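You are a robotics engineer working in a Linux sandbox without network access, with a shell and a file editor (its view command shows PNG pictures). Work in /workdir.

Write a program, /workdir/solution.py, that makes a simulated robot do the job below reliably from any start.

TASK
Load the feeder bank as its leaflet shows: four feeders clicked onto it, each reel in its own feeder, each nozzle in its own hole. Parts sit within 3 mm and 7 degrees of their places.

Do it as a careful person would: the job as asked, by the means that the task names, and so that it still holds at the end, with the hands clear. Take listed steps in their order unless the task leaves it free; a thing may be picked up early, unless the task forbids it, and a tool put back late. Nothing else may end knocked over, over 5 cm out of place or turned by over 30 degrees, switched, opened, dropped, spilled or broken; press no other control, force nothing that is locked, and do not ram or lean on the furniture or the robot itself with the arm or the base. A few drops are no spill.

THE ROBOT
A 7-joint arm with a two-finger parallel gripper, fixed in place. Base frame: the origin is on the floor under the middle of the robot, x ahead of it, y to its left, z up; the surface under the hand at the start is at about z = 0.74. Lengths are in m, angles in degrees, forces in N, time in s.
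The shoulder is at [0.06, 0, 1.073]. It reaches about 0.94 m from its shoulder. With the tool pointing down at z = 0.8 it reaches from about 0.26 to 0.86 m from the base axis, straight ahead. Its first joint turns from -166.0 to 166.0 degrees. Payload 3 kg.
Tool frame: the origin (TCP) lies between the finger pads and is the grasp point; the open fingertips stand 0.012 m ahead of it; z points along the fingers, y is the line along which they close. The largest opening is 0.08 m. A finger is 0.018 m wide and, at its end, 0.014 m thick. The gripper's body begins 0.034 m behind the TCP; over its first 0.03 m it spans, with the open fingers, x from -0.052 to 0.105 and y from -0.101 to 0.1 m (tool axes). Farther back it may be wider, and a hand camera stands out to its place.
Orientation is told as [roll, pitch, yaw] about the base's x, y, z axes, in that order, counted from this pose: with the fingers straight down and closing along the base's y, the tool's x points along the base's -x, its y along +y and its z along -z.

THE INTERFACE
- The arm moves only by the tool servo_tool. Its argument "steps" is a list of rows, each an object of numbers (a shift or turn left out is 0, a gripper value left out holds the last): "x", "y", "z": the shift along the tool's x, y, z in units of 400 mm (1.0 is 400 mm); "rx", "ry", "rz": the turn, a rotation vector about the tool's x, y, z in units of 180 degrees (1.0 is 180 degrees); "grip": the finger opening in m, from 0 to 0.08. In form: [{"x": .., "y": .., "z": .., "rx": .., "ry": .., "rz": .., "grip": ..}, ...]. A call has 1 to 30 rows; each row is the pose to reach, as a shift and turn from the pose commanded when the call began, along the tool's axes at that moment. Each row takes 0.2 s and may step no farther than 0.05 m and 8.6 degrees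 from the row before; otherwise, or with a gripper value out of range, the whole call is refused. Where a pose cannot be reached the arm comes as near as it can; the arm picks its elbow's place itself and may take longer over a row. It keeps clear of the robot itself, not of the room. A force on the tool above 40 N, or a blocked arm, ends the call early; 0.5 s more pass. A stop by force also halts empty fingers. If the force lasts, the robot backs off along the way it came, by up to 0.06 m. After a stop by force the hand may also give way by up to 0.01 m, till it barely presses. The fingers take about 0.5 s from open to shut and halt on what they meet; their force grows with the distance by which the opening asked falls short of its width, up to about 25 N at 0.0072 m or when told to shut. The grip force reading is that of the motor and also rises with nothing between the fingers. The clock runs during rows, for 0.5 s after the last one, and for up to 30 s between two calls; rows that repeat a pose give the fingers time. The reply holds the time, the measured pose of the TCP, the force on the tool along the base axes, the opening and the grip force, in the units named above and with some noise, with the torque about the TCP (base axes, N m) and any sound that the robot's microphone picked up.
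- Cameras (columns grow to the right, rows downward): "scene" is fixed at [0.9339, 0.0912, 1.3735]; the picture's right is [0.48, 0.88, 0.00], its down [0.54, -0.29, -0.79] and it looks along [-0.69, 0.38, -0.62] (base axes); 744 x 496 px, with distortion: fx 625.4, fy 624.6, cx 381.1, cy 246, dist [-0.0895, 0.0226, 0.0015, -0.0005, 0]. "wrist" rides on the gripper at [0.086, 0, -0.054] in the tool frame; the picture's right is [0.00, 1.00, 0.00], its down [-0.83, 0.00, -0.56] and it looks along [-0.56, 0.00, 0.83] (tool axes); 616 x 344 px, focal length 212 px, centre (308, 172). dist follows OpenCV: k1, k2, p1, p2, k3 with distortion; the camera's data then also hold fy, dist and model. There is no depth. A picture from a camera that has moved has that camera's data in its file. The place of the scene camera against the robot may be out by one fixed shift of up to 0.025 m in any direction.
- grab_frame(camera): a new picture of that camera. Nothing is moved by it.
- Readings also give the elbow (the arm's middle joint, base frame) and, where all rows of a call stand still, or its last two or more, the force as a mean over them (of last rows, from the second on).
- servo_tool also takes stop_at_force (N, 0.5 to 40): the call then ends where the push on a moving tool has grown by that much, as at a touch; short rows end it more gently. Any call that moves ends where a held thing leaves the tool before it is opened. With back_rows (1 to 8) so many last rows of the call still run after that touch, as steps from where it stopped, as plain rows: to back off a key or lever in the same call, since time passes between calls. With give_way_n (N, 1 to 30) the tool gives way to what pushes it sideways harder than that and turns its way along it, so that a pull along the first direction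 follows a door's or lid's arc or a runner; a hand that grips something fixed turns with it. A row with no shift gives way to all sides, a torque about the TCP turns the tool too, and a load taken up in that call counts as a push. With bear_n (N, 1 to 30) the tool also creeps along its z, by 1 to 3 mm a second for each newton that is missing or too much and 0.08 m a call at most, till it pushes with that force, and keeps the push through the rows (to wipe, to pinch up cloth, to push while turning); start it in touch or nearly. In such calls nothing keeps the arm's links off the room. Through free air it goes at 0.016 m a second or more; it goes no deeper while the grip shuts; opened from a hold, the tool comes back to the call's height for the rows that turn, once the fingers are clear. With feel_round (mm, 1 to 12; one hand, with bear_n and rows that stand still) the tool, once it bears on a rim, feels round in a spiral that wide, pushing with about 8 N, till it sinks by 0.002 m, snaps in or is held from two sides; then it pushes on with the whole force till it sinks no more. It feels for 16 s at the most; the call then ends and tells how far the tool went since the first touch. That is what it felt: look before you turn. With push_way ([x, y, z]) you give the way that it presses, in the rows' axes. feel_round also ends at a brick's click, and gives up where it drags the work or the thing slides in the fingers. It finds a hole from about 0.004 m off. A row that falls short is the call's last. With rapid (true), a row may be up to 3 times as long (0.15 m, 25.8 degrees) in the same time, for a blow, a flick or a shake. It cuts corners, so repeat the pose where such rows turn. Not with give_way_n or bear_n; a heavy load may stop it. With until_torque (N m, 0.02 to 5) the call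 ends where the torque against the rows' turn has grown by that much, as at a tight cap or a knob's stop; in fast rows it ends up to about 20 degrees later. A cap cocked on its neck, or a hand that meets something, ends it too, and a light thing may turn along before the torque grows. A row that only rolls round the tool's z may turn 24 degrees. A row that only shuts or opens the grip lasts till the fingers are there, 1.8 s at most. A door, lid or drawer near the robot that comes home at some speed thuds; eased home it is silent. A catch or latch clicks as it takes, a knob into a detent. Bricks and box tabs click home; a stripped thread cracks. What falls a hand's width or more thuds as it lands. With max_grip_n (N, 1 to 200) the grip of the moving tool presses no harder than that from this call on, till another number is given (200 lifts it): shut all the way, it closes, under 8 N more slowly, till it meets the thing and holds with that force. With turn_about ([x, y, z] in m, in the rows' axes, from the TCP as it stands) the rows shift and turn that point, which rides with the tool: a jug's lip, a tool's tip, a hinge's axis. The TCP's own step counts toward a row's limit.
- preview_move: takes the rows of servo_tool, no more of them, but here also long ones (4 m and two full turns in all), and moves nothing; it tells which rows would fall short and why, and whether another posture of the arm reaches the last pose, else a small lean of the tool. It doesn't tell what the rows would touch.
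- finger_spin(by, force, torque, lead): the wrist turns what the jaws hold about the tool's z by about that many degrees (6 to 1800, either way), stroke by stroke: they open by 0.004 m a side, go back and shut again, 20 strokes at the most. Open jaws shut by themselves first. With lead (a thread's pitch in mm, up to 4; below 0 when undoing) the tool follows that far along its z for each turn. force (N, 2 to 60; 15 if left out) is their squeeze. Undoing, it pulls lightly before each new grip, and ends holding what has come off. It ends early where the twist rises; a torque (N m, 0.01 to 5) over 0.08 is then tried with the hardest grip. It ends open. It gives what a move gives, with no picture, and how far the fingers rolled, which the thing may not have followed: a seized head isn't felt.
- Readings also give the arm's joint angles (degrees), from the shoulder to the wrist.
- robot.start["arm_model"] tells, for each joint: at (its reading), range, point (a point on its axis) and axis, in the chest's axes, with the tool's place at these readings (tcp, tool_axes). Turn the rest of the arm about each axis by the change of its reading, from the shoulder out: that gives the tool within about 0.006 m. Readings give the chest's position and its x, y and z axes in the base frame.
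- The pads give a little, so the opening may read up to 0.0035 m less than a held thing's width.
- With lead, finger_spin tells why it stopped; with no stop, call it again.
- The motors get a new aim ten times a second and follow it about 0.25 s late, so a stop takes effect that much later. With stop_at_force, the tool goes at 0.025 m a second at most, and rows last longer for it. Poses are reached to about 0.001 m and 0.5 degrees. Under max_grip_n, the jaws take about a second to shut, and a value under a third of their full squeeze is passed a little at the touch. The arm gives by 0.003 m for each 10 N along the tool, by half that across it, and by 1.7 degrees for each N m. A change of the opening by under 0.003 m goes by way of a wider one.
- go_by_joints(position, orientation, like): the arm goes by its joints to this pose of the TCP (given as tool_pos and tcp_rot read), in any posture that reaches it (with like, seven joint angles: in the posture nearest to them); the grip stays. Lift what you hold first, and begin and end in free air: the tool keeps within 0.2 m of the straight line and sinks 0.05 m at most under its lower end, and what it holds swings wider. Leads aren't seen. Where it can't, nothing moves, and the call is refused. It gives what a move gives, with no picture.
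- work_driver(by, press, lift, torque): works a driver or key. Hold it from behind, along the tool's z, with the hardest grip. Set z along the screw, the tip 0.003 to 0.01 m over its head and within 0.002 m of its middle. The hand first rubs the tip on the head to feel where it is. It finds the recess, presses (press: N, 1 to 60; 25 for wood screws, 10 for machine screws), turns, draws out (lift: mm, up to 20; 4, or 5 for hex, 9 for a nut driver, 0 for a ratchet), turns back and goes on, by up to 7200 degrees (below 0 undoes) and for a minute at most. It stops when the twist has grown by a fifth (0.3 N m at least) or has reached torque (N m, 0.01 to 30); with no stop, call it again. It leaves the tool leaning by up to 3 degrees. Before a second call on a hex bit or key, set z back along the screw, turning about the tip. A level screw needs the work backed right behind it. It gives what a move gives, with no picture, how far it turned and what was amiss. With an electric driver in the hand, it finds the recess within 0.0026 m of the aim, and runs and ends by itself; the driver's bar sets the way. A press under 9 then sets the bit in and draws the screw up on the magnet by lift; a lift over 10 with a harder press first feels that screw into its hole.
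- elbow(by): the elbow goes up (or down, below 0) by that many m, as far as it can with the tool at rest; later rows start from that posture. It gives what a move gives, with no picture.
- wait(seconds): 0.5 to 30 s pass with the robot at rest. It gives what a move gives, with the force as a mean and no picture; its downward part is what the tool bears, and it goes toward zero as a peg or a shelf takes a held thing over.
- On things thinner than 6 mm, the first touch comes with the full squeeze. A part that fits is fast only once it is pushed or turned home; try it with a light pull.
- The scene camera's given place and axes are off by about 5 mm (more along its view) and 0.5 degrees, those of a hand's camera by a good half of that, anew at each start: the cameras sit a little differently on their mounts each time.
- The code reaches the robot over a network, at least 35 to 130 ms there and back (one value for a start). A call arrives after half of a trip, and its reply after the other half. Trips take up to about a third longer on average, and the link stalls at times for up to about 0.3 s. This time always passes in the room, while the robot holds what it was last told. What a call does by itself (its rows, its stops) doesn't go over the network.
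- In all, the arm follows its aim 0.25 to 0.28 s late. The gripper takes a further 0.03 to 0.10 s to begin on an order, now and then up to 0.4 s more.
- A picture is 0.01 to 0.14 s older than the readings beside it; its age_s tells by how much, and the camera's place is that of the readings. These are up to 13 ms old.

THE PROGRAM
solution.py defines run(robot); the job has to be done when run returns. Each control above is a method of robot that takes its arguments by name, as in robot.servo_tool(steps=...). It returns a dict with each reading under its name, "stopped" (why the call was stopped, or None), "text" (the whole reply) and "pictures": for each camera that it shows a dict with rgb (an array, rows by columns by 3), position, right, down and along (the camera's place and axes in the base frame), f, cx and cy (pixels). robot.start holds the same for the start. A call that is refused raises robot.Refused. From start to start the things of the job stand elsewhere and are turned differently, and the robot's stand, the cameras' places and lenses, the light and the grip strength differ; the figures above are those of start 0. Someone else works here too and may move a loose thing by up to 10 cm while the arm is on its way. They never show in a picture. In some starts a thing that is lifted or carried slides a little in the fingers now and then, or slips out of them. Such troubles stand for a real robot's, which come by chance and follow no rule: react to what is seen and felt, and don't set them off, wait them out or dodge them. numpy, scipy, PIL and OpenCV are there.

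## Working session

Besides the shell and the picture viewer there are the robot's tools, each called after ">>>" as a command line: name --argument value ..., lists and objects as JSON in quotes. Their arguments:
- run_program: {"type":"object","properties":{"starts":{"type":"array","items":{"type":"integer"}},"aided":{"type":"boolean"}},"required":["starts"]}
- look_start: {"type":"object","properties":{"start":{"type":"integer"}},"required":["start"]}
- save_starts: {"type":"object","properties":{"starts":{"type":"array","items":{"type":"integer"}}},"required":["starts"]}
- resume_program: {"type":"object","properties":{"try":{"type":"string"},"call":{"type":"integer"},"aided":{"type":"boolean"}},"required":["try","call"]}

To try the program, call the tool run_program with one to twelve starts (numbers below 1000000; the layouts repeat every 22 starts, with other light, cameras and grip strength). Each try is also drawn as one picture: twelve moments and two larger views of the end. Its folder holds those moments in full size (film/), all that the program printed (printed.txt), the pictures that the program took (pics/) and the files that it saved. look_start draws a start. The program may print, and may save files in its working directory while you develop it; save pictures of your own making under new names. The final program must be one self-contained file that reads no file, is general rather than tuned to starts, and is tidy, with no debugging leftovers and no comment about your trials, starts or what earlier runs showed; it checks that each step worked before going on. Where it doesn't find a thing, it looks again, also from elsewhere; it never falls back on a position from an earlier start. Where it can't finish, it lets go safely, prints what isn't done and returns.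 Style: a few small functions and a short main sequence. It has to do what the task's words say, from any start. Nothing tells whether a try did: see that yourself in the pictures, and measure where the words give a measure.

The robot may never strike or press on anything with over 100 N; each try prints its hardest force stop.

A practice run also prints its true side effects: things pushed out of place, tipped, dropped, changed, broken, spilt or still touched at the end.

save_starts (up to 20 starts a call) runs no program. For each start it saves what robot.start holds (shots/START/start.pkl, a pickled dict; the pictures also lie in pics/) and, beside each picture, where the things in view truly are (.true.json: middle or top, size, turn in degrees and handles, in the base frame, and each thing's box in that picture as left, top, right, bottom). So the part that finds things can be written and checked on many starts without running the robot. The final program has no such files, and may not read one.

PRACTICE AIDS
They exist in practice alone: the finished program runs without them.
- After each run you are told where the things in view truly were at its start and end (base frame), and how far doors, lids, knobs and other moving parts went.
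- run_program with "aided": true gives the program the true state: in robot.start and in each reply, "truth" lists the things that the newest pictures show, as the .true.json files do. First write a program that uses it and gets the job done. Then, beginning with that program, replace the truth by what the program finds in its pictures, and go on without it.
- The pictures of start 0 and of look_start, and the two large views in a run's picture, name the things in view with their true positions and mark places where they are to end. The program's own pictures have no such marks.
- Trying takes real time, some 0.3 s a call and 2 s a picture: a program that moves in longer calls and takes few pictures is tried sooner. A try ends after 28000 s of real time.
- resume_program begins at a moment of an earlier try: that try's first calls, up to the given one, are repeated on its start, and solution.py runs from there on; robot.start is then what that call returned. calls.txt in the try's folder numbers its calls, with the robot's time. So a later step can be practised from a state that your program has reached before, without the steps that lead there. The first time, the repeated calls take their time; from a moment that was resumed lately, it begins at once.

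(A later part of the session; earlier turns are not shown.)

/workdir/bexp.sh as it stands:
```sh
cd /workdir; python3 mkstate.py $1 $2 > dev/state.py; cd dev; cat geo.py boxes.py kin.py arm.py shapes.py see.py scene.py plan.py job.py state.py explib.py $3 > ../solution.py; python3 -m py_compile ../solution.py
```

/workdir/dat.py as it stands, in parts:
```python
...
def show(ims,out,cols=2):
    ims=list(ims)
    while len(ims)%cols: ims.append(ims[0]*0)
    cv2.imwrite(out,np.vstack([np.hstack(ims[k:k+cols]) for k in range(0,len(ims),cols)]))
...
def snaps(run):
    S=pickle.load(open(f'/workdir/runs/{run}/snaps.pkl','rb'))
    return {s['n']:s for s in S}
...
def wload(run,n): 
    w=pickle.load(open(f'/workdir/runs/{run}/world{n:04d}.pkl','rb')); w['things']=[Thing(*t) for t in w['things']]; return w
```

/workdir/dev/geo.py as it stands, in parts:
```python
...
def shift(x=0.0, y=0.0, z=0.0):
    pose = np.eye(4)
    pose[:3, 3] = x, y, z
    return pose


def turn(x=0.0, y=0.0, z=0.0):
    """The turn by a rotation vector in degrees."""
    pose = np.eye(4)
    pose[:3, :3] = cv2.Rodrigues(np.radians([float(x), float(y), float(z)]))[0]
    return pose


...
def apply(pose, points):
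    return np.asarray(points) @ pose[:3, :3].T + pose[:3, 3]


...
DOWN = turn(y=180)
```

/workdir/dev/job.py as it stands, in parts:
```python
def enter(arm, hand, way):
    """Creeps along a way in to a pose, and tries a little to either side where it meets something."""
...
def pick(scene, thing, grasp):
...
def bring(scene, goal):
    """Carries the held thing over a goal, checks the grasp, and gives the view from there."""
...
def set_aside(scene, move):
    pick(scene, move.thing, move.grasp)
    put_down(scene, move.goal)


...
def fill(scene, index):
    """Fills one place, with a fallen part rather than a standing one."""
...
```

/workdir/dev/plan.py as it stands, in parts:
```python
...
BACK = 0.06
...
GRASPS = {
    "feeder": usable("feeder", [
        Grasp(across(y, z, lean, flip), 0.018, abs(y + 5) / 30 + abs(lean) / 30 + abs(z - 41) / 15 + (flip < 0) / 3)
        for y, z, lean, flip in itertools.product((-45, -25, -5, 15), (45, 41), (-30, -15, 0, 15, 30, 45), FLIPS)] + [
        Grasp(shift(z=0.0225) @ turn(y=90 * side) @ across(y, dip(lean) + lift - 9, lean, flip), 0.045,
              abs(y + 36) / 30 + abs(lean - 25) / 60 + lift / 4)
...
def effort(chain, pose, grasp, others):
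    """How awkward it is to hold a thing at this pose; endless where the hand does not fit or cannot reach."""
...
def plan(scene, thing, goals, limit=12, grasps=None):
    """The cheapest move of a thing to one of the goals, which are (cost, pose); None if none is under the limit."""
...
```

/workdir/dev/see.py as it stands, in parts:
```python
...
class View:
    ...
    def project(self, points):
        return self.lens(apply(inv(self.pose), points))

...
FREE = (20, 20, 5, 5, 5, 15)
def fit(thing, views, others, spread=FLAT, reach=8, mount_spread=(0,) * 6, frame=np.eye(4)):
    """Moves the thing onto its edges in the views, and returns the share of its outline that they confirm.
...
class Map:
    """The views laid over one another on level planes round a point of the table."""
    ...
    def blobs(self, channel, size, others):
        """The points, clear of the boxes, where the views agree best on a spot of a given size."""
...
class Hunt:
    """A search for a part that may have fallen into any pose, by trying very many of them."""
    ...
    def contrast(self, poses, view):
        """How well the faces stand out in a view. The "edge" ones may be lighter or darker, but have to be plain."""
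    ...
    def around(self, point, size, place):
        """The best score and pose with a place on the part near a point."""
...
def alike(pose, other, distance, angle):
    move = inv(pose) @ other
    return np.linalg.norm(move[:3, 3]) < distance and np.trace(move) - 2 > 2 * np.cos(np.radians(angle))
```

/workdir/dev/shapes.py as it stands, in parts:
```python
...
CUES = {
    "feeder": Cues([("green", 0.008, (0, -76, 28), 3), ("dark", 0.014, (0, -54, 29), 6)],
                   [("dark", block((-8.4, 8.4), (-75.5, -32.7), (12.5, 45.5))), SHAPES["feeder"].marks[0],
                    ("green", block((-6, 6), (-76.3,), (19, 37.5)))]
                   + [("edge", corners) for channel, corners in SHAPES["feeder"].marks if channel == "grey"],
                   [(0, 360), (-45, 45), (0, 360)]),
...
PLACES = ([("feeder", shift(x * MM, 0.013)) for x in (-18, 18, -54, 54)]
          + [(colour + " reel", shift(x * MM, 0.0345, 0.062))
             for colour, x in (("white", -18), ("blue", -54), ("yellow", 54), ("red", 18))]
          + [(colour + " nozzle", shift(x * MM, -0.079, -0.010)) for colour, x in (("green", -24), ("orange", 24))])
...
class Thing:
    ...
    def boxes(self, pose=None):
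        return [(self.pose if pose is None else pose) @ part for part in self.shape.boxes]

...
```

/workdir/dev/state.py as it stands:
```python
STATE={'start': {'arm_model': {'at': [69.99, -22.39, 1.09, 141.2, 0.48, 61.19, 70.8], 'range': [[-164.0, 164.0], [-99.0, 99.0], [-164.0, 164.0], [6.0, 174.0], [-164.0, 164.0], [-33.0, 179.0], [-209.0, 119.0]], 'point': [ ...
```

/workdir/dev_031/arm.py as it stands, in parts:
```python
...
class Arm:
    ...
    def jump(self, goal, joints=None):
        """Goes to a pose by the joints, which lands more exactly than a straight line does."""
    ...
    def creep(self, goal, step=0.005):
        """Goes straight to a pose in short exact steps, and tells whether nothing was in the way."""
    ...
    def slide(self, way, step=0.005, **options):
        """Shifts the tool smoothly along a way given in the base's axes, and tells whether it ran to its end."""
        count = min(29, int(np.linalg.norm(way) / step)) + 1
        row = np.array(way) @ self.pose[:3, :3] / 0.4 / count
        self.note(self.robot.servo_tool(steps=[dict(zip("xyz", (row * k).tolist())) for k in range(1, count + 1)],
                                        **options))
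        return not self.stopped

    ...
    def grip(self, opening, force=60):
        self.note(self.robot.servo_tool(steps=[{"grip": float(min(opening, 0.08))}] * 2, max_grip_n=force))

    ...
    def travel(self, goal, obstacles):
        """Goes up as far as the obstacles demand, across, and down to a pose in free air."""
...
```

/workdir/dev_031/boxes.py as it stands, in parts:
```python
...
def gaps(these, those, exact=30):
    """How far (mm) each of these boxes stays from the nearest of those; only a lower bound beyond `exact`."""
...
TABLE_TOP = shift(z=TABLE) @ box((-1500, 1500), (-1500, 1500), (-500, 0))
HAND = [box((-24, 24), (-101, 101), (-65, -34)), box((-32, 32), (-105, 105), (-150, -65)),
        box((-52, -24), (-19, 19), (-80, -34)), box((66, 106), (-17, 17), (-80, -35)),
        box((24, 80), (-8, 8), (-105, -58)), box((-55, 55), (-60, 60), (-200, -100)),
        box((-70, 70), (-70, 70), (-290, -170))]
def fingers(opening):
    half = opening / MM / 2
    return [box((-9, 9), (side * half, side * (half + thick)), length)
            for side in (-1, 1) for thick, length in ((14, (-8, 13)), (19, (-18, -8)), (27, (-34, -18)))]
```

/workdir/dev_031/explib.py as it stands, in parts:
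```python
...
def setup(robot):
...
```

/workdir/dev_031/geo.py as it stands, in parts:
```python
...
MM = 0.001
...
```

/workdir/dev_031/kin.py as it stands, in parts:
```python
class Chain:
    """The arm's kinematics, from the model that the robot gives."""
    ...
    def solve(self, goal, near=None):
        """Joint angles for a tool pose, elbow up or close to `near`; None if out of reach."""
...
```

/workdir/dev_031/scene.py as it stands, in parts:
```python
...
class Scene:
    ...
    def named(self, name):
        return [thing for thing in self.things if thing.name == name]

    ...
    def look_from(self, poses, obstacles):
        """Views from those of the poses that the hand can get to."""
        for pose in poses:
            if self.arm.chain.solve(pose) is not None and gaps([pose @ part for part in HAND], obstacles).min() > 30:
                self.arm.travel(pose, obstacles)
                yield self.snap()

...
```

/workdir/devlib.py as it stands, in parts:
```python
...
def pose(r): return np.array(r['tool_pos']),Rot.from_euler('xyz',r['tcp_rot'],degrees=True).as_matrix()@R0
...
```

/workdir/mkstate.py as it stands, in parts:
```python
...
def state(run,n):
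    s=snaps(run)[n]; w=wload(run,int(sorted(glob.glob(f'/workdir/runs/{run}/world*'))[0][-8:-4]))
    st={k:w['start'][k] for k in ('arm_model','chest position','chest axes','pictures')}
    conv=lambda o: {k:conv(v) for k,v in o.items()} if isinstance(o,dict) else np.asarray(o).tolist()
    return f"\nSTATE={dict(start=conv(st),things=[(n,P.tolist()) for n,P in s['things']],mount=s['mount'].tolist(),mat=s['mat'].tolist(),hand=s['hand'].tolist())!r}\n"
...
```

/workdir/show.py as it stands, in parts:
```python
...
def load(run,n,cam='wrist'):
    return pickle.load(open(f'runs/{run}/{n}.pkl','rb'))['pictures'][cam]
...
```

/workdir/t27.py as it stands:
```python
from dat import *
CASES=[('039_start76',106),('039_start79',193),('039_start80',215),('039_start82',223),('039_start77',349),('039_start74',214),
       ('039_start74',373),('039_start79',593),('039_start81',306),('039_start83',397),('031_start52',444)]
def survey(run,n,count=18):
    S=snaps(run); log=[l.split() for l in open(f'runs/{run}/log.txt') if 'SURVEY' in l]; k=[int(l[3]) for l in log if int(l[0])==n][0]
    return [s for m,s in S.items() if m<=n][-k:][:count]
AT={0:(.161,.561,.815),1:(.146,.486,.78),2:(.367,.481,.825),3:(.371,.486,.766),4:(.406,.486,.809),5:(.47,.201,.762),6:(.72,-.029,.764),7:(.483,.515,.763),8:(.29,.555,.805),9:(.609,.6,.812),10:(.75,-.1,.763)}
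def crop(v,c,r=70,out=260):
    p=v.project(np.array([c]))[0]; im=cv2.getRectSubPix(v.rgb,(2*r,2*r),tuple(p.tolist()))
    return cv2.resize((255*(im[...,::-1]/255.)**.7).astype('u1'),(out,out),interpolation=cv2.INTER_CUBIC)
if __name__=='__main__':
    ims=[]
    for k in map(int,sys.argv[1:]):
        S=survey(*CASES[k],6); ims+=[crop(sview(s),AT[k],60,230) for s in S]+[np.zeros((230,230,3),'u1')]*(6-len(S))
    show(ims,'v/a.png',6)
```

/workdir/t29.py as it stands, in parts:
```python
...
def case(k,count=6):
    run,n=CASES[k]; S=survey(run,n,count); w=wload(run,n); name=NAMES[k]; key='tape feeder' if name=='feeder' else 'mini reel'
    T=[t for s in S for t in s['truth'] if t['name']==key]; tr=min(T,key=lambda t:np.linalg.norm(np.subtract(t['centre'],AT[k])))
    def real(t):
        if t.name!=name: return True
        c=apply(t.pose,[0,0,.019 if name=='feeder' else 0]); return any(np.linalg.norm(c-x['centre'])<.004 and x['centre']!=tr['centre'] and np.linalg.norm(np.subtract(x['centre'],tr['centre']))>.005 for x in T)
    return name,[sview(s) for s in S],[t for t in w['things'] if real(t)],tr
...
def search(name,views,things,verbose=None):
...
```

View /workdir/v/a.png

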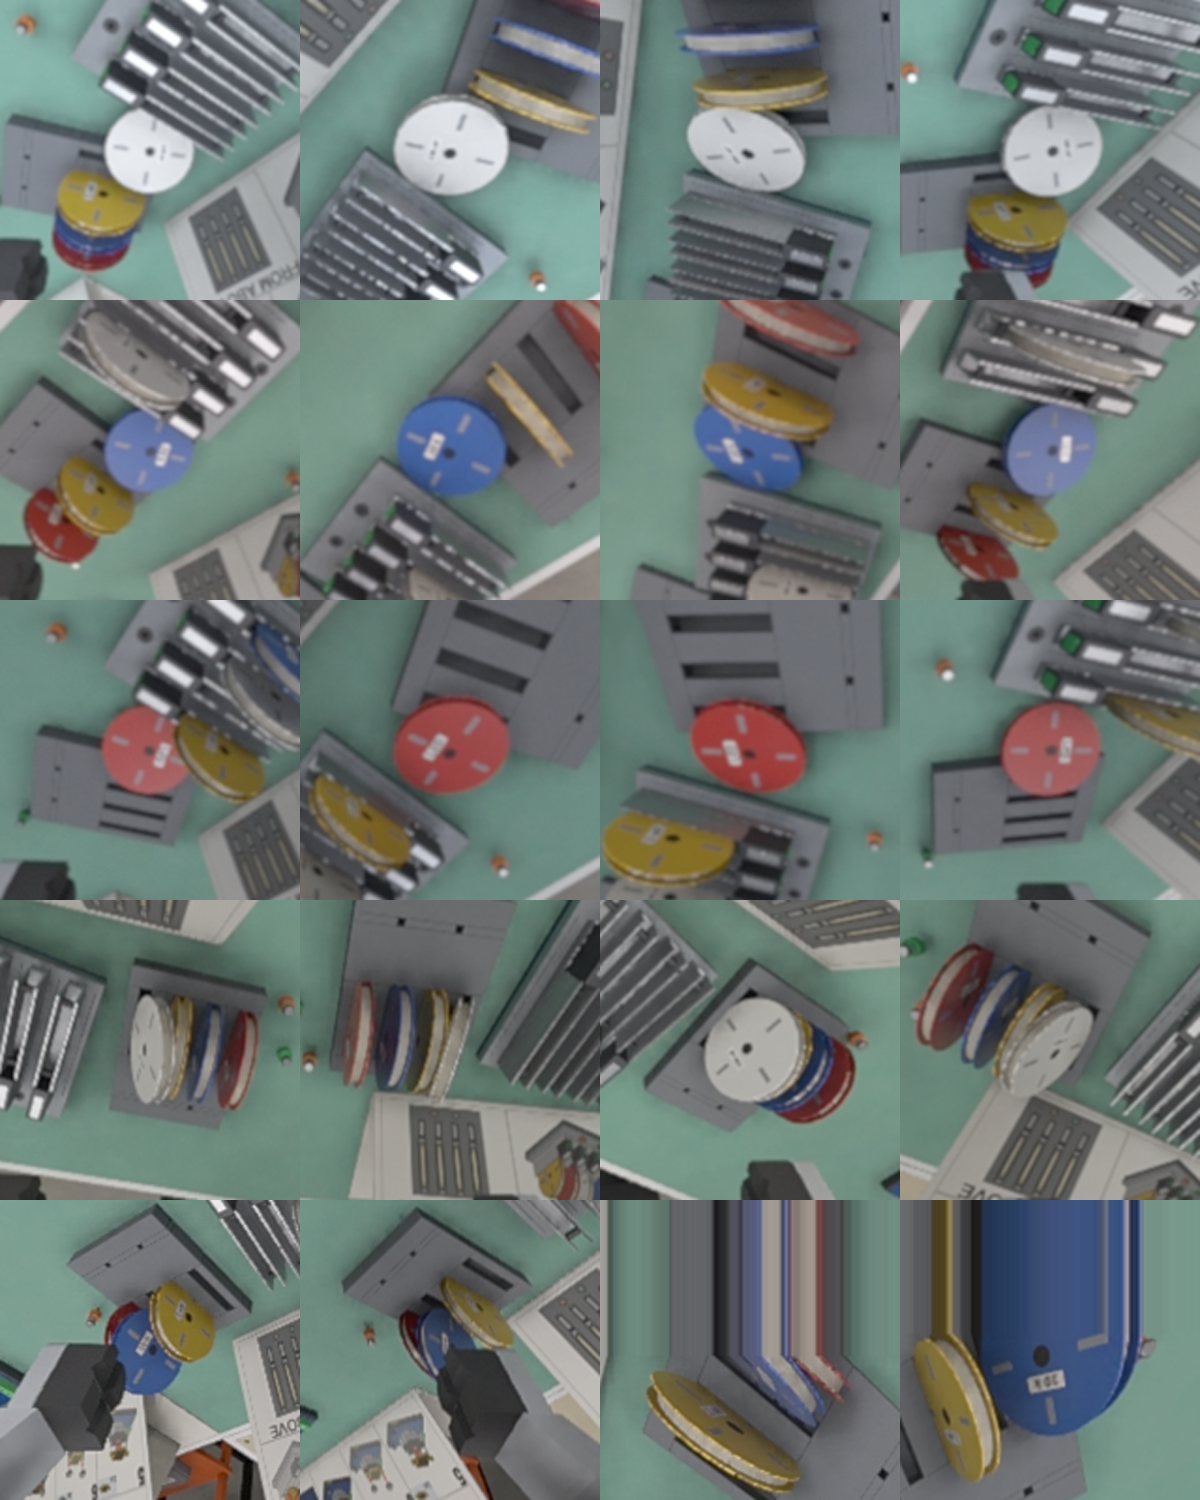

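```bash
cd /workdir && cat > t37.py <<'EOF'
from t29 import case,report,CASES
from dat import *
TR=pickle.load(open('v/TR.pkl','rb'))
def lost(k):
    run,n=CASES[k]; p=None
    for l in open(f'runs/{run}/log.txt'):
        if int(l.split()[0])<=n and ('INJECTED' in l or 'left the tool' in l): p=np.array(re.search(r'\[(.*?)\]',l).group(1).split(),float)*MM
    return p
if __name__=='__main__':
  for k in map(int,sys.argv[2:]):
    name,views,things,tr=case(k,int(sys.argv[1])); c=lost(k); m=Map(views,c[:2],.16); t0=time.time()
    bulk=[b for t in things for b in t.boxes()]; h=Hunt(name,views,[t.boxes()[0] for t in things]+[TABLE_TOP]); res=[]
    for ch,size,place,count in CUES[name].blobs:
        for p in m.blobs(ch,size,bulk+[TABLE_TOP])[:count]:
            x,P=h.around(p,size,place); t=Thing(name,P); fit(t,views,bulk,FREE,5); ok=np.linalg.norm(apply(t.pose,[0,0,.019*(name=='feeder')])-tr['centre'])<.004 and (k not in TR or alike(t.pose,TR[k],.008,10))
            res.append(f"{'*' if ok else ''}{ch[0]}{x:.2f}/{t.support:.2f}")
            if ok and name!='feeder': pickle.dump(t.pose,open(f'v/pose{k}.pkl','wb'))
    print(k,np.round((tr['centre']-c)*1000),f'{time.time()-t0:.0f}s',*res,flush=True)
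EOF
python3 t37.py 6 0 1 2 3 4 5 & python3 t37.py 6 6 7 8 9 10; wait
```

```text
6 [ 116.  -84. -196.] 20s *w0.65/0.73 *w0.65/0.73 w0.12/0.12 w0.12/0.13
7 [ -29.   39. -204.] 19s *b0.65/0.65 *b0.65/0.65 *b0.65/0.65 *b0.48/0.60
0 [-76.  35. -85.] 44s *g0.31/0.47 g0.18/0.17 g0.14/0.08 d0.18/0.14 d0.18/0.14 d0.17/0.29 d0.15/0.13 d0.16/0.13 d0.24/0.13
8 [  12.  -13. -127.] 21s *w0.55/0.67 *w0.55/0.67 *w0.55/0.67 w0.15/0.25
9 [ 104.  -19. -186.] 20s b0.16/0.29 b0.25/0.29 b0.20/0.32 b0.21/0.31
1 [ -71.    0. -120.] 38s g0.19/0.08 g0.18/0.11 g0.19/0.08 d0.20/0.15 d0.20/0.13 d0.13/0.12 *d0.22/0.43 d0.22/0.29 d0.19/0.19
10 [-132.   35. -231.] 25s *r0.61/0.62 *r0.48/0.61 *r0.48/0.59 r0.09/0.05
2 [-11.  50. -75.] 38s g0.32/0.27 g0.23/0.18 g0.15/0.14 d0.15/0.16 d0.28/0.26 d0.23/0.12 d0.23/0.11 d0.27/0.22 d0.26/0.26
3 [ -32.   13. -134.] 32s *g0.32/0.52 g0.17/0.09 g0.18/0.12 d0.18/0.15 d0.27/0.22 d0.30/0.25 d0.17/0.12 d0.16/0.19 d0.18/0.19
4 [-97.  -4. -60.] 34s g0.17/0.15 g0.21/0.11 g0.21/0.11 d0.25/0.22 d0.23/0.16 d0.25/0.23 d0.21/0.14 d0.26/0.16 d0.28/0.15
5 [  -0.   80. -113.] 33s g0.21/0.15 g0.22/0.14 g0.22/0.16 d0.14/0.14 d0.18/0.20 d0.20/0.11 d0.12/0.10 d0.17/0.15 d0.18/0.10
```

```bash
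cd /workdir && cat > t38.py <<'EOF'
from t37 import *
for k in map(int,sys.argv[2:]):
    name,views,things,tr=case(k,int(sys.argv[1])); m=Map(views,lost(k)[:2],.18); t0=time.time()
    bulk=[b for t in things for b in t.boxes()]; h=Hunt(name,views,[t.boxes()[0] for t in things]+[TABLE_TOP]); res=[]
    print(k,'true score',np.round([h.contrast(TR[k][None],v)[0] for v in views],2),gaps([TR[k]@h.shape.boxes[0]],h.cores,0), Rotation.from_matrix(TR[k][:3,:3]).as_euler('ZXY',True))
    for ch,size,place,count in CUES[name].blobs:
        B=m.blobs(ch,size,bulk+[TABLE_TOP]); tp=apply(TR[k],np.array(place)*MM)
        d=np.linalg.norm(B-tp,axis=1)*1000; near=np.nonzero(d<18)[0][:3]; out=[]
        for p in [tp]+list(B[near]):
            x,P=h.around(p,size,place); out.append(f"{'*' if alike(P,TR[k],.008,10) else ''}{x:.2f}")
        print('  ',ch,len(B),'near',near,np.round(d[near]),out,flush=True)
EOF
python3 t38.py 6 0 1 2 > v/o1 & python3 t38.py 6 3 4 5 > v/o2; wait; cat v/o1 v/o2
```

```text
0 true score [0.   0.32 0.23 0.33 0.36 0.22] [3.53] [  3.4   -4.86 -13.09]
   green 241 near [0 1] [5. 3.] ['*0.31', '*0.31', '*0.31']
   dark 244 near [27] [16.] ['*0.31', '*0.28']
1 true score [0.   0.24 0.34 0.32 0.12 0.13] [-2.99] [-44.83  20.89  73.81]
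   green 272 near [] [] ['0.23']
   dark 248 near [5 6] [11. 11.] ['*0.23', '*0.22', '0.21']
2 true score [0.27 0.27 0.34 0.13 0.51 0.19] [-2.91] [-36.2   -2.75   0.67]
   green 257 near [0] [3.] ['0.32', '0.33']
   dark 216 near [4] [16.] ['0.31', '0.25']
3 true score [0.37 0.26 0.27 0.47 0.41 0.14] [-0.15] [ 0.4  -1.23 12.93]
   green 218 near [0] [1.] ['*0.36', '*0.37']
   dark 225 near [1] [16.] ['*0.38', '0.28']
4 true score [ 0.34  0.3   0.48  0.34  0.25 -0.12] [-2.84] [-110.7    34.85 -169.05]
   green 250 near [] [] ['*0.31']
   dark 198 near [] [] ['0.28']
5 true score [0.   0.42 0.31 0.31 0.32 0.12] [12.27] [-26.23   0.36  89.71]
   green 261 near [14 15 16] [13.  4.  6.] ['*0.26', '*0.24', '*0.26', '0.25']
   dark 246 near [37] [13.] ['*0.25', '0.23']
```

```bash
cd /workdir && cat > t39.py <<'EOF'
from t29 import case,CASES,AT
from t27 import crop
from dat import *
ims=[]
for k in range(6):
    name,views,things,tr=case(k,6)
    V=sorted(views,key=lambda v:np.linalg.norm(v.project(np.array([tr['centre']]))[0]-v.centre))[:4]
    ims+=[crop(v,tr['centre'],70,250) for v in V]
show(ims,'v/a.png',4)
EOF
python3 t39.py
```

```text
(no output)
```

View /workdir/v/a.png

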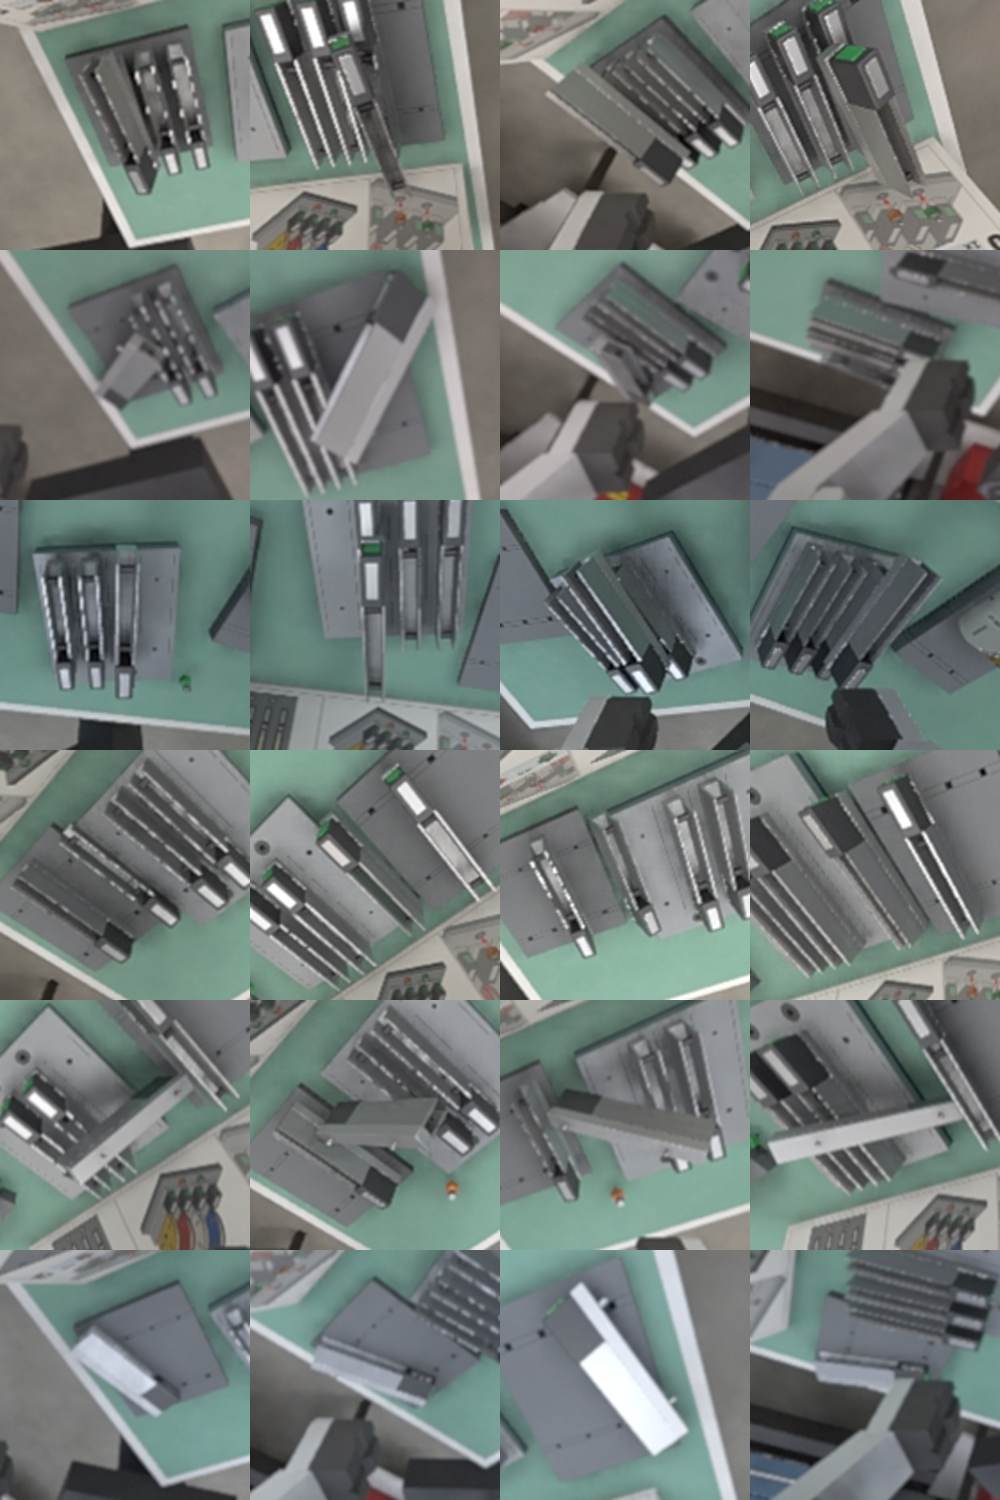

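```bash
cd /workdir && tail -22 runs/031_start52/log.txt | cut -c1-170 | head -14; sed -n '420,426p;442,447p' runs/031_start52/calls.txt | cut -c1-150; python3 - <<'EOF'
from dat import *
S=snaps('031_start52'); print([(n,len(s['things'])) for n,s in S.items()][-30:])
P=pickle.load(open('v/pose10.pkl','rb')); print(np.round(P,4).tolist())
w=wload('031_start52',444)
for t in w['things']: print(t.name,t.pose[:3,3]*1000, round(t.pose[2,2],2))
EOF
```

```text
 371  468.7    fit blue reel  0.50/60 [-0.4 -1.3 0.0] [-0.0 0.0 0.8] TRUE[-0.2 -0.2 0.1] yaw-36.0 tilt3
 371  468.7 MOUNT yellow reel cost 0.1 w11 g[0 0 41] lean 0/0 to [663 13 824] cpu113
 375  473.6    fit yellow reel  0.67/62 [1.0 -1.6 0.0] [-0.0 0.0 0.1] TRUE[-0.3 0.9 -0.1] yaw-16.0 tilt1
 390  488.9    fit bank  0.39/18 [-0.1 -0.0 -0.0] [0.0 -0.0 -0.1] TRUE[-0.3 0.3 0.2] yaw-36.0 tilt0
 400  500.5    . servo [662.5 12.7 865.0] F [0.1 -0.4 0.3] w 0.0111 [] touch15 
 408  507.1    fit yellow reel  0.63/61 [-0.2 -0.6 0.0] [-0.0 0.0 0.0] TRUE[-0.1 -0.6 0.1] yaw-36.0 tilt3
 408  507.1 MOUNT red reel cost 0.1 w11 g[0 0 41] lean 0/0 to [634 34 824] cpu113
 412  511.7    fit red reel  0.59/63 [0.4 0.3 0.0] [0.0 0.0 -0.5] TRUE[0.2 -0.3 0.0] yaw-16.0 tilt1
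 423  523.5    . go_by [836.3 -102.2 990.0] F [-0.2 0.3 -0.3] w 0.0001 ['heard: thud']  
 423  523.5 TROUBLE mount the red reel is not between the fingers ['mount', 'bring', 'travel', 'creep', 'jump', 'note']
 423  523.5 LET GO None
 424  524.6    . servo [836.6 -102.2 993.9] F [0.1 -0.7 0.7] w 0.0001 ['heard: thud'] stopped in row 3: the held thing left the tool; the commanded pose is now the me 
 444  551.4 SURVEY 6 views; missing [] cpu143 banb:0.73 leal:0.65 fees:0.57 rees:0.52 feef:0.48 feef:0.45 feef:0.43 feef:0.39 whir:0.54 blur:0.47 yelr:0.71 redr:0.62 gren
 444  551.4 TROUBLE fill no red reel can be taken to its place ['fill']
420 519.3 s servo_tool
421 521.3 s servo_tool
422 522.5 s go_by_joints
423 523.5 s go_by_joints
424 524.6 s servo_tool
425 525.7 s go_by_joints
426 527.6 s go_by_joints
442 549.2 s grab_frame
443 551.4 s go_by_joints
444 551.5 s grab_frame
445 585.1 s servo_tool
446 587.1 s go_by_joints
447 589.0 s go_by_joints
[(240, 14), (256, 14), (296, 14), (311, 14), (330, 14), (334, 14), (352, 14), (371, 14), (375, 14), (389, 14), (408, 14), (412, 14), (430, 0), (432, 0), (434, 0), (440, 0), (442, 0), (444, 0), (452, 0), (454, 0), (456, 0), (462, 0), (464, 0), (466, 0), (474, 0), (476, 0), (478, 0), (484, 0), (486, 0), (488, 0)]
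[[0.3123, 0.7596, 0.5705, 0.7059], [-0.103, 0.6241, -0.7745, -0.068], [-0.9444, 0.1832, 0.2731, 0.7633], [0.0, 0.0, 0.0, 1.0]]
bank [597.86  17.01 761.73] 1.0
leaflet [721.4  133.45 740.27] 1.0
feeder stand [500.09 171.44 752.84] 1.0
reel stand [ 778.36 -119.23  762.84] 1.0
feeder [562.86  58.45 761.69] 1.0
feeder [620.53  16.17 761.81] 1.0
feeder [649.7   -4.55 761.81] 1.0
feeder [590.98  37.72 761.74] 1.0
white reel [603.96  54.09 823.83] 1.0
blue reel [574.4   74.49 823.75] 1.0
yellow reel [662.14  11.64 823.74] 1.0
red reel [706.18 -66.76 751.77] 0.05
green nozzle [ 822.58 -236.73  740.84] 1.0
orange nozzle [ 574.36 -145.92  740.04] 1.0
```

```bash
cd /workdir && cat > dev/exp13.py <<'EOF'
def run(robot):
    spy,arm,sc,L,T=setup(robot)
    t = sc.named('red reel')[0]
    t.pose=np.array([[0.3123, 0.7596, 0.5705, 0.7059], [-0.103, 0.6241, -0.7745, -0.068], [-0.9444, 0.1832, 0.2731, 0.7633], [0.0, 0.0, 0.0, 1.0]])
    t.pose[:3,:3]=Rotation.from_matrix(t.pose[:3,:3]).as_matrix()
    def upright(P):
        P=P@turn(z=180*(P[2,0]<0)); return P@turn(x=np.degrees(np.arctan2(-P[2,1],P[2,2])))
    def where(tag=''):
        spy.grab_frame(camera='wrist'); x=min([x for x in spy.truth if x['name']=='mini reel'],key=lambda x:np.linalg.norm(x['centre']-t.pose[:3,3]),default=None)
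        print('    truth',tag,x and (x['centre'],x['tilt']),file=_log,flush=True); return x and np.array(x['centre'])
    for m,force in ((45,60),(45,5),(55,60),(65,60),(70,5)):
        arm.grip(.08); views=list(sc.look_from([shift(*t.pose[:2,3],.93)@turn(z=a)@DOWN for a in (0,90,-90,180)],sc.bulk()))
        c=where('start'); t.pose[:3,3]=c
        for reach in (8,4): s=fit(t,views,sc.bulk(t),FREE,reach)
        t.pose=R=upright(t.pose); slope=np.degrees(np.arcsin(R[2,2])); print('TRIAL',m,force,'support',s,V(R[:3,3]*1000),'slope',slope,file=_log,flush=True)
        if s<.4 or not 10<slope<40: break
        for d in np.arange(10,0,-.5):
            w=(11+d*np.sin(np.radians(m)))/np.cos(np.radians(m))
            H=R@shift(-.0055,0,.05)@turn(y=m)@shift(w/2*MM,0,(12-d)*MM)@turn(z=90)@DOWN
            if gaps([H@p for p in fingers((w+3)*MM)],sc.bulk(t)).min()>0: break
        H=max((H,H@turn(z=180)),key=lambda H:gaps([H@p for p in HAND],sc.bulk(t)).min()*(arm.chain.solve(H) is not None))
        print('d',d,'w',w,'body',gaps([H@p for p in HAND],sc.bulk(t)+[TABLE_TOP]).min(),file=_log,flush=True)
        arm.grip((w+3)*MM); arm.travel(H@shift(z=-BACK),sc.bulk()); spy.ref=R
        enter(arm,H,H[:3,2]*.03); L('in'); where(); arm.grip(0,force); L('shut'); where()
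        foot=apply(R,[-.0055,0,-.05]); path=[]
        for a in np.linspace(0,m,6)[1:]:
            top=apply(R@shift(-.0055,0,-.05)@turn(y=a),[0,0,.1]); path.append(shift(*top-apply(R,[-.0055,0,.05]))@H); arm.jump(path[-1]); L(f'arc{a:.0f}'); where()
        if arm.opening<.008: continue
        arm.grip(0); arm.slide([0,0,.02]); L('lift'); where(); print('    expected',V(apply(R@shift(-.0055,0,-.05)@turn(y=m),[.0055,0,.05])*1000+[0,0,20]),file=_log); arm.slide([0,0,-.02]); arm.grip(0,4)
        for P in path[-2::-1]+[shift(z=.003)@H]: arm.jump(P)
        L('back'); arm.grip((w+6)*MM); arm.creep(H@shift(z=-.04),.01)
EOF
sh bexp.sh 031_start52 412 exp13.py
```

```text
(no output)
```

>>> resume_program --try "031_start52" --call 444 --aided true

```text
start 52: the program ran to its end; ended at 585 s after 23 calls; force stops 1, the hardest at 45 N; side effects: none; picture: runs/040_start52/film.png
truly, at the start (base frame, m): feeder bank middle [0.599, 0.017, 0.751], turned -36.0 degrees; mini reel middle [0.803, -0.094, 0.793], turned -16.0 degrees; mini reel middle [0.738, -0.075, 0.793], turned -16.0 degrees; mini reel middle [0.836, -0.103, 0.793], turned -16.0 degrees; mini reel middle [0.77, -0.085, 0.793], turned -16.0 degrees; placer nozzle middle [0.823, -0.238, 0.756], turned -63.0 degrees; placer nozzle middle [0.574, -0.146, 0.756], turned -38.0 degrees; tape feeder middle [0.464, 0.208, 0.772], turned -45.0 degrees; tape feeder middle [0.488, 0.184, 0.772], turned -45.0 degrees; tape feeder middle [0.399, 0.212, 0.749], turned -40.0 degrees; tape feeder middle [0.536, 0.136, 0.772], turned -45.0 degrees; feeder stand middle [0.5, 0.172, 0.746], turned -45.0 degrees
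truly, at the end (base frame, m): feeder bank middle [0.598, 0.017, 0.751], turned -36.0 degrees; mini reel middle [0.574, 0.076, 0.824], turned -36.0 degrees; mini reel middle [0.603, 0.055, 0.824], turned -36.0 degrees; mini reel middle [0.513, -0.171, 0.746], turned -178.0 degrees; mini reel middle [0.662, 0.013, 0.824], turned -36.0 degrees; placer nozzle middle [0.823, -0.238, 0.756], turned -63.0 degrees; placer nozzle middle [0.649, -0.16, 0.748], turned 177.0 degrees; tape feeder middle [0.562, 0.059, 0.781], turned -36.0 degrees; tape feeder middle [0.488, 0.184, 0.772], turned -45.0 degrees; tape feeder middle [0.65, -0.003, 0.781], turned -36.0 degrees; tape feeder middle [0.591, 0.038, 0.781], turned -36.0 degrees; reel stand middle [0.779, -0.119, 0.751], turned -16.0 degrees; feeder bank leaflet middle [0.788, 0.201, 0.873], turned -45.0 degrees; feeder stand middle [0.5, 0.172, 0.746], turned -45.0 degrees
```

```bash
cd /workdir && cat runs/040_start52/log.txt; cat runs/040_start52/printed.txt | tail; tail -25 runs/040_start52/calls.txt
```

```text
    truth start ([0.662, 0.013, 0.824], 3)
TRIAL 45 60 support 0.0 [662.0 13.0 824.0] slope 19.19906115614362
443 550.9 s go_by_joints
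444 551.0 s grab_frame
445 552.9 s servo_tool
446 554.8 s go_by_joints
447 556.7 s go_by_joints
448 558.6 s go_by_joints
449 560.4 s go_by_joints
450 560.5 s grab_frame
451 562.6 s go_by_joints
452 564.5 s go_by_joints
453 564.7 s grab_frame
454 566.7 s go_by_joints
455 568.6 s go_by_joints
456 570.5 s go_by_joints
457 572.4 s go_by_joints
458 572.5 s grab_frame
459 574.5 s go_by_joints
460 576.2 s go_by_joints
461 578.0 s go_by_joints
462 579.7 s go_by_joints
463 581.5 s go_by_joints
464 583.2 s go_by_joints
465 585.0 s go_by_joints
466 585.1 s grab_frame
467 585.4 s grab_frame
```

View /workdir/runs/040_start52/film.png

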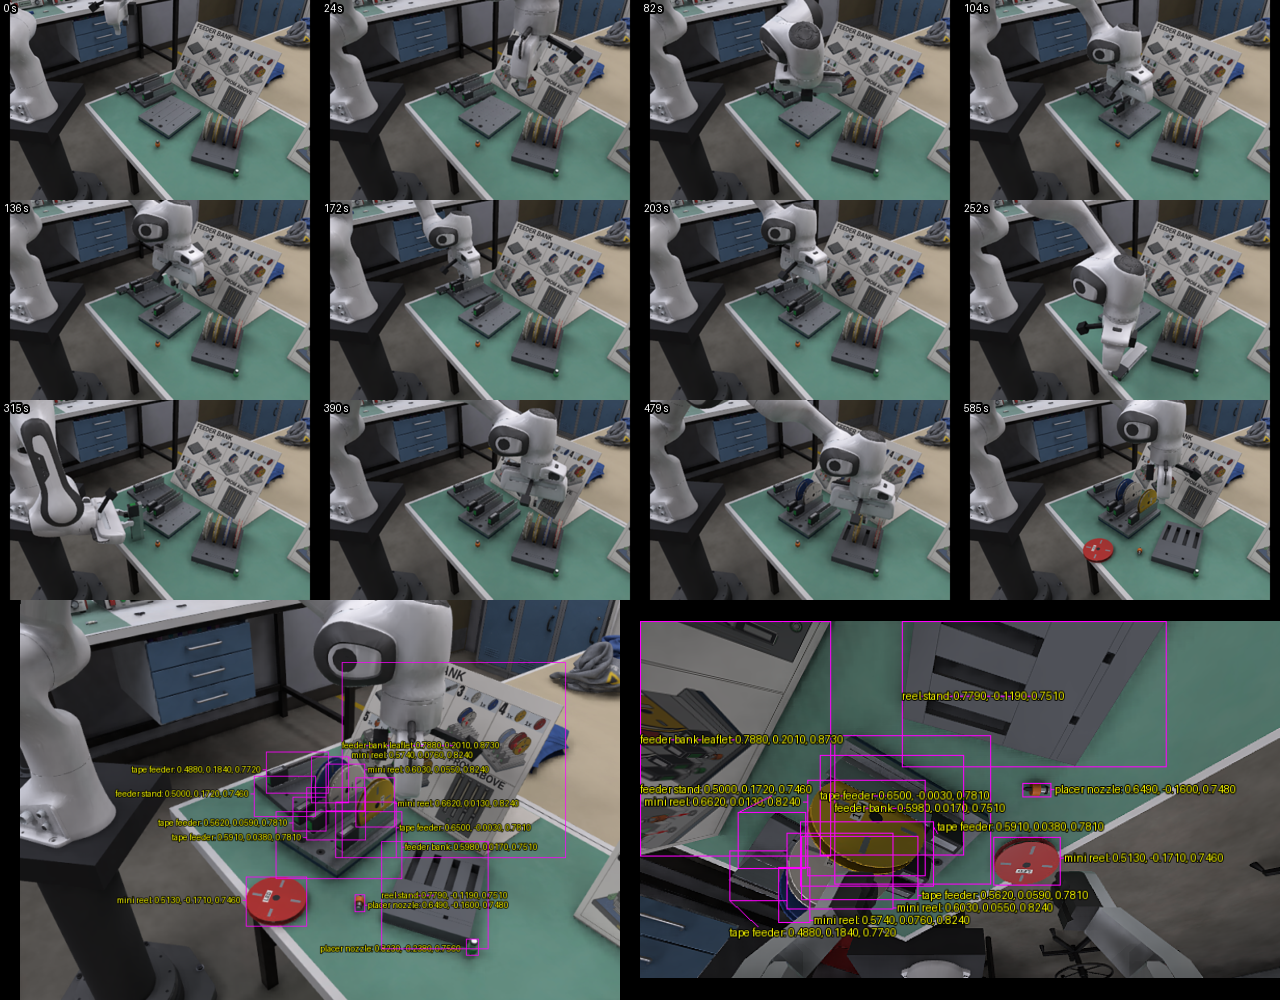

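```bash
cd /workdir && python3 - <<'EOF'
s=open('dev/exp13.py').read()
a=s.index("    t = sc.named('red reel')"); b=s.index("    def upright")
new='''    for k in (5,6,7): fill(sc,k)
    t = sc.named('white reel')[0]; S=sc.named('reel stand')[0].pose
    goals=[(0,S@turn(z=a)@shift(half+.066,y,-.022)@turn(y=-35)@shift(.0055,0,.05)@turn(z=f)) for a,half in ((0,.068),(180,.068),(90,.093),(270,.093)) for y in (0,.03,-.03) for f in (0,180)]
    goals=[(-gaps(t.boxes(g),sc.bulk(t,sc.named('reel stand')[0]),100).min()/100,g) for _,g in goals]
    m=plan(sc,t,[g for g in goals if g[0]<-.2],grasps=[g for g in GRASPS['reel'] if g.cost==0]); pick(sc,t,m.grasp); bring(sc,m.goal); arm.creep(m.goal@m.grasp.pose,.02); arm.held=None; arm.grip(.06); arm.creep(arm.pose@shift(z=-.06),.02); L('laid')
    t.pose=max((m.goal@shift(0,0,-.05)@turn(y=a)@shift(0,0,.05) for a in (35,-35)),key=lambda P:-P[2,3])
'''
open('dev/exp13.py','w').write(s[:a]+new+s[b:])
EOF
sh bexp.sh 019_start44 268 exp13.py
```

```text
(no output)
```

>>> resume_program --try "019_start44" --call 286 --aided true

```text
start 44: the program crashed; ended at 492 s after 117 calls; force stops 0; side effects: none; picture: runs/041_start44/film.png
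truly, at the start (base frame, m): feeder bank middle [0.365, 0.507, 0.751], turned 0.0 degrees; mini reel middle [0.594, 0.543, 0.793], turned 8.0 degrees; mini reel middle [0.527, 0.534, 0.793], turned 8.0 degrees; mini reel middle [0.628, 0.547, 0.793], turned 8.0 degrees; mini reel middle [0.561, 0.538, 0.793], turned 8.0 degrees; placer nozzle middle [0.603, 0.408, 0.756], turned 84.0 degrees; placer nozzle middle [0.326, 0.628, 0.756], turned 79.0 degrees; tape feeder middle [0.148, 0.395, 0.772], turned -1.0 degrees; tape feeder middle [0.182, 0.394, 0.772], turned -1.0 degrees; tape feeder middle [0.216, 0.394, 0.772], turned -1.0 degrees; tape feeder middle [0.25, 0.393, 0.772], turned -1.0 degrees; feeder stand middle [0.199, 0.394, 0.746], turned -1.0 degrees
truly, at the end (base frame, m): feeder bank middle [0.365, 0.506, 0.751], turned 0.0 degrees; mini reel middle [0.311, 0.54, 0.824], turned 0.0 degrees; mini reel middle [0.527, 0.534, 0.793], turned 8.0 degrees; mini reel middle [0.383, 0.54, 0.824], turned 0.0 degrees; mini reel middle [0.419, 0.54, 0.824], turned 0.0 degrees; placer nozzle middle [0.603, 0.408, 0.756], turned 84.0 degrees; placer nozzle middle [0.475, 0.347, 0.756], turned -71.0 degrees; tape feeder middle [0.419, 0.519, 0.781], turned 0.0 degrees; tape feeder middle [0.383, 0.519, 0.781], turned 0.0 degrees; tape feeder middle [0.311, 0.52, 0.781], turned 0.0 degrees; tape feeder middle [0.347, 0.519, 0.781], turned 0.0 degrees; feeder bank leaflet middle [0.365, 0.749, 0.873], turned 0.0 degrees; reel stand middle [0.582, 0.509, 0.751], turned 8.0 degrees; feeder stand middle [0.199, 0.394, 0.746], turned -1.0 degrees
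Traceback (most recent call last):
  File "solution.py", line 1181, in run
    m=plan(sc,t,[g for g in goals if g[0]<-.2],grasps=[g for g in GRASPS['reel'] if g.cost==0]); pick(sc,t,m.grasp); bring(sc,m.goal); arm.creep(m.goal@m.grasp.pose,.02); arm.held=None; arm.grip(.06); arm.creep(arm.pose@shift(z=-.06),.02); L('laid')
                                                                                                           ^^^^^^^
AttributeError: 'NoneType' object has no attribute 'grasp'
```

```bash
cd /workdir && cat runs/041_start44/log.txt | cut -c1-140; tail -5 runs/041_start44/printed.txt
```

```text
  File "solution.py", line 1181, in run
    m=plan(sc,t,[g for g in goals if g[0]<-.2],grasps=[g for g in GRASPS['reel'] if g.cost==0]); pick(sc,t,m.grasp); bring(sc,m.goal); arm.creep(m.goal@m.grasp.pose,.02); arm.held=None; arm.grip(.06); arm.creep(arm.pose@shift(z=-.06),.02); L('laid')
                                                                                                           ^^^^^^^
AttributeError: 'NoneType' object has no attribute 'grasp'
```

```bash
cd /workdir && cat t9.py | head -30; cat > t40.py <<'EOF'
from dat import *
exec(open('dev/state.py').read())
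class A: pass
sc=A(); sc.arm=A(); sc.arm.chain=Chain(STATE['start']); sc.mount=np.array(STATE['mount']); sc.things=[Thing(n,np.array(P)) for n,P in STATE['things']]
sc.named=lambda n:[t for t in sc.things if t.name==n]; sc.bulk=lambda *but:[p for t in sc.things if t not in but for p in t.boxes()]; sc.bank=sc.named('bank')[0]
for k in (5,6,7): sc.named(PLACES[k][0])[0].pose=sc.bank.pose@PLACES[k][1]
t = sc.named('white reel')[0]; S=sc.named('reel stand')[0].pose
for x in sc.things: print(x.name,x.pose[:3,3]*1000)
for a,half in ((0,.068),(180,.068),(90,.093),(270,.093)):
  for y in (0,.03,-.03):
    g=S@turn(z=a)@shift(half+.066,y,-.022)@turn(y=-35)@shift(.0055,0,.05)
    print(a,y,g[:3,3]*1000,round(gaps(t.boxes(g),sc.bulk(t,sc.named('reel stand')[0]),100).min()),[effort(sc.arm.chain,g,G,sc.bulk(t)) for G in GRASPS['reel'] if G.cost==0])
EOF
python3 t40.py
```

```text
# kinematic dry run on stored worlds
from dat import *
warnings.simplefilter('ignore')
import dat
class Fake:
    Refused=KeyError
    def __init__(s,start): s.start=start; s.T=tool_of(start); s.q=start['joint angles']; s.w=.08; s.n=0; s.heard=''; s.width=0; s.top=0
    def rep(s):
        s.n+=1; h,s.heard=s.heard,''
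        return {'tool_pos':s.T[:3,3],'tcp_rot':Rotation.from_matrix((s.T@DOWN)[:3,:3]).as_euler('xyz',degrees=True),'gripper_width':s.w,'force':[0,0,0],'joint angles':s.q,'stopped':None,'text':h}
    def go_by_joints(s,position,orientation,like): s.T=tool_of({'tool_pos':position,'tcp_rot':orientation}); s.q=like; s.top=max(s.top,position[2]); return s.rep()
    def servo_tool(s,steps,**k):
        r=steps[-1]
        if 'grip' in r: s.w=r['grip'] or s.width
        if 'stop_at_force' in k: s.T=shift(z=-.004)@s.T
        else: s.T=s.T@shift(*[.4*r.get(a,0) for a in 'xyz'])
        return s.rep()
class M:
    CELL=Map.CELL
    def window(s,*a): return s.mat
class Off(Scene):
    def snap(s): return None
    def confirm(s,t,v,slack=0): return t.pose
dat.regard=lambda *a:None
def desc(m):
    g=m.grasp.pose; H=m.thing.pose@g; G=m.goal@g
    return f"{m.thing.name[:3]}{m.thing.kind[0]} c{m.cost:.1f} w{m.grasp.width*1000:.0f} g{np.round(g[:3,3]*1000).astype(int).tolist()} lean{np.degrees(np.arccos(min(1,-H[2,2]))):.0f}/{np.degrees(np.arccos(min(1,-G[2,2]))):.0f}".replace(', ',',')
def dry(f,verbose=False):
    w=pickle.load(open(f,'rb')); R=Fake(w['start']); s=Off(Arm(R)); s.things=[Thing(*t) for t in w['things']]; s.bank=s.named('bank')[0]
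    s.map=M(); s.map.mat=w['mat']; s.map.corner=w['corner']; log=[]; t0=[time.time()]; T0=time.time()
leaflet [364.84 654.29 740.14]
bank [365.19 506.84 761.64]
reel stand [581.5  509.41 763.02]
white reel [527.18 533.07 793.01]
blue reel [311.14 541.25 823.65]
yellow reel [419.14 541.25 823.74]
red reel [383.14 541.25 823.71]
green nozzle [602.7  408.61 740.22]
orange nozzle [475.26 346.27 740.01]
feeder stand [199.46 393.74 753.15]
feeder [419.19 519.85 761.71]
feeder [347.19 519.84 761.64]
feeder [311.19 519.84 761.61]
feeder [383.19 519.84 761.67]
0 0 [690.41 523.6  785.1 ] 82 [np.float64(0.15352529649962532), np.float64(4.890314746909799)]
0 0.03 [686.53 553.35 785.11] 92 [np.float64(0.14308042672679933), np.float64(5.2226088797723005)]
0 -0.03 [694.29 493.85 785.1 ] 82 [np.float64(0.16602630139873903), np.float64(3.9207896971800587)]
180 0 [472.6  495.2  785.17] -4 [np.float64(4.195670432347006), np.float64(0.7995919151067375)]
180 0.03 [476.48 465.45 785.16] -1 [np.float64(3.1716663670385206), np.float64(0.07041880983027513)]
180 -0.03 [468.73 524.95 785.17] -8 [inf, inf]
90 0 [564.08 643.1  785.16] -14 [np.float64(0.31941792403086344), np.float64(0.32083699056120923)]
90 0.03 [534.33 639.22 785.17] -12 [np.float64(0.49530195745583805), np.float64(1.100777817226573)]
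90 -0.03 [593.83 646.98 785.15] -13 [np.float64(0.12773517309643173), np.float64(0.12777967734648543)]
270 0 [598.94 375.71 785.11] 24 [np.float64(0.06899949345746705), np.float64(0.06896399538041792)]
270 0.03 [628.69 379.59 785.1 ] 24 [np.float64(0.06955940346213782), np.float64(0.07450923078733898)]
270 -0.03 [569.19 371.83 785.12] 24 [np.float64(0.10231505310879196), np.float64(0.10227936043399118)]
```

```bash
cd /workdir && python3 - <<'EOF'
s=open('dev/exp13.py').read()
s=s.replace("    for k in (5,6,7): fill(sc,k)\n","    fill(sc,4)\n    for k in (5,6,7): fill(sc,k)\n")
s=s.replace("    fill(sc,4)\n","    t = sc.named('white reel')[0]; set_aside(sc,plan(sc,t,[(0,shift(.7,.3,.791)@turn(z=8))]))\n")
s=s.replace("if g[0]<-.2]","if g[0]<-.5]").replace("g.cost==0","g.cost<.01")
open('dev/exp13.py','w').write(s)
EOF
sh bexp.sh 019_start44 268 exp13.py
```

```text
(no output)
```

>>> resume_program --try "019_start44" --call 286 --aided true

```text
start 44: the program crashed; ended at 550 s after 177 calls; force stops 0; side effects: none; picture: runs/042_start44/film.png
truly, at the start (base frame, m): feeder bank middle [0.365, 0.507, 0.751], turned 0.0 degrees; mini reel middle [0.594, 0.543, 0.793], turned 8.0 degrees; mini reel middle [0.527, 0.534, 0.793], turned 8.0 degrees; mini reel middle [0.628, 0.547, 0.793], turned 8.0 degrees; mini reel middle [0.561, 0.538, 0.793], turned 8.0 degrees; placer nozzle middle [0.603, 0.408, 0.756], turned 84.0 degrees; placer nozzle middle [0.326, 0.628, 0.756], turned 79.0 degrees; tape feeder middle [0.148, 0.395, 0.772], turned -1.0 degrees; tape feeder middle [0.182, 0.394, 0.772], turned -1.0 degrees; tape feeder middle [0.216, 0.394, 0.772], turned -1.0 degrees; tape feeder middle [0.25, 0.393, 0.772],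 turned -1.0 degrees; feeder stand middle [0.199, 0.394, 0.746], turned -1.0 degrees
truly, at the end (base frame, m): feeder bank middle [0.365, 0.506, 0.751], turned 0.0 degrees; mini reel middle [0.311, 0.54, 0.824], turned 0.0 degrees; mini reel middle [0.701, 0.548, 0.746], turned -99.0 degrees; mini reel middle [0.383, 0.54, 0.824], turned 0.0 degrees; mini reel middle [0.419, 0.54, 0.824], turned 0.0 degrees; placer nozzle middle [0.603, 0.408, 0.756], turned 84.0 degrees; placer nozzle middle [0.475, 0.347, 0.756], turned -71.0 degrees; tape feeder middle [0.419, 0.519, 0.781], turned 0.0 degrees; tape feeder middle [0.383, 0.519, 0.781], turned 0.0 degrees; tape feeder middle [0.311, 0.52, 0.781], turned 0.0 degrees; tape feeder middle [0.347, 0.519, 0.781], turned 0.0 degrees; reel stand middle [0.582, 0.509, 0.751], turned 8.0 degrees; thumb nut middle [0.934, 0.505, 0.83], turned 0.0 degrees; feeder bank leaflet middle [0.365, 0.749, 0.873], turned 0.0 degrees; finger guard middle [0.97, 0.505, 0.818], turned 0.0 degrees; drive fan middle [0.97, 0.505, 0.805], turned 0.0 degrees
Traceback (most recent call last):
  File "solution.py", line 1192, in run
    for reach in (8,4): s=fit(t,views,sc.bulk(t),FREE,reach)
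                          ~~~^^^^^^^^^^^^^^^^^^^^^^^^^^^^^^^
  File "solution.py", line 489, in fit
    start, mount, state = thing.pose, inv(views[0].hand) @ views[0].pose, np.zeros(12)
                                          ~~~~~^^^
IndexError: list index out of range
```

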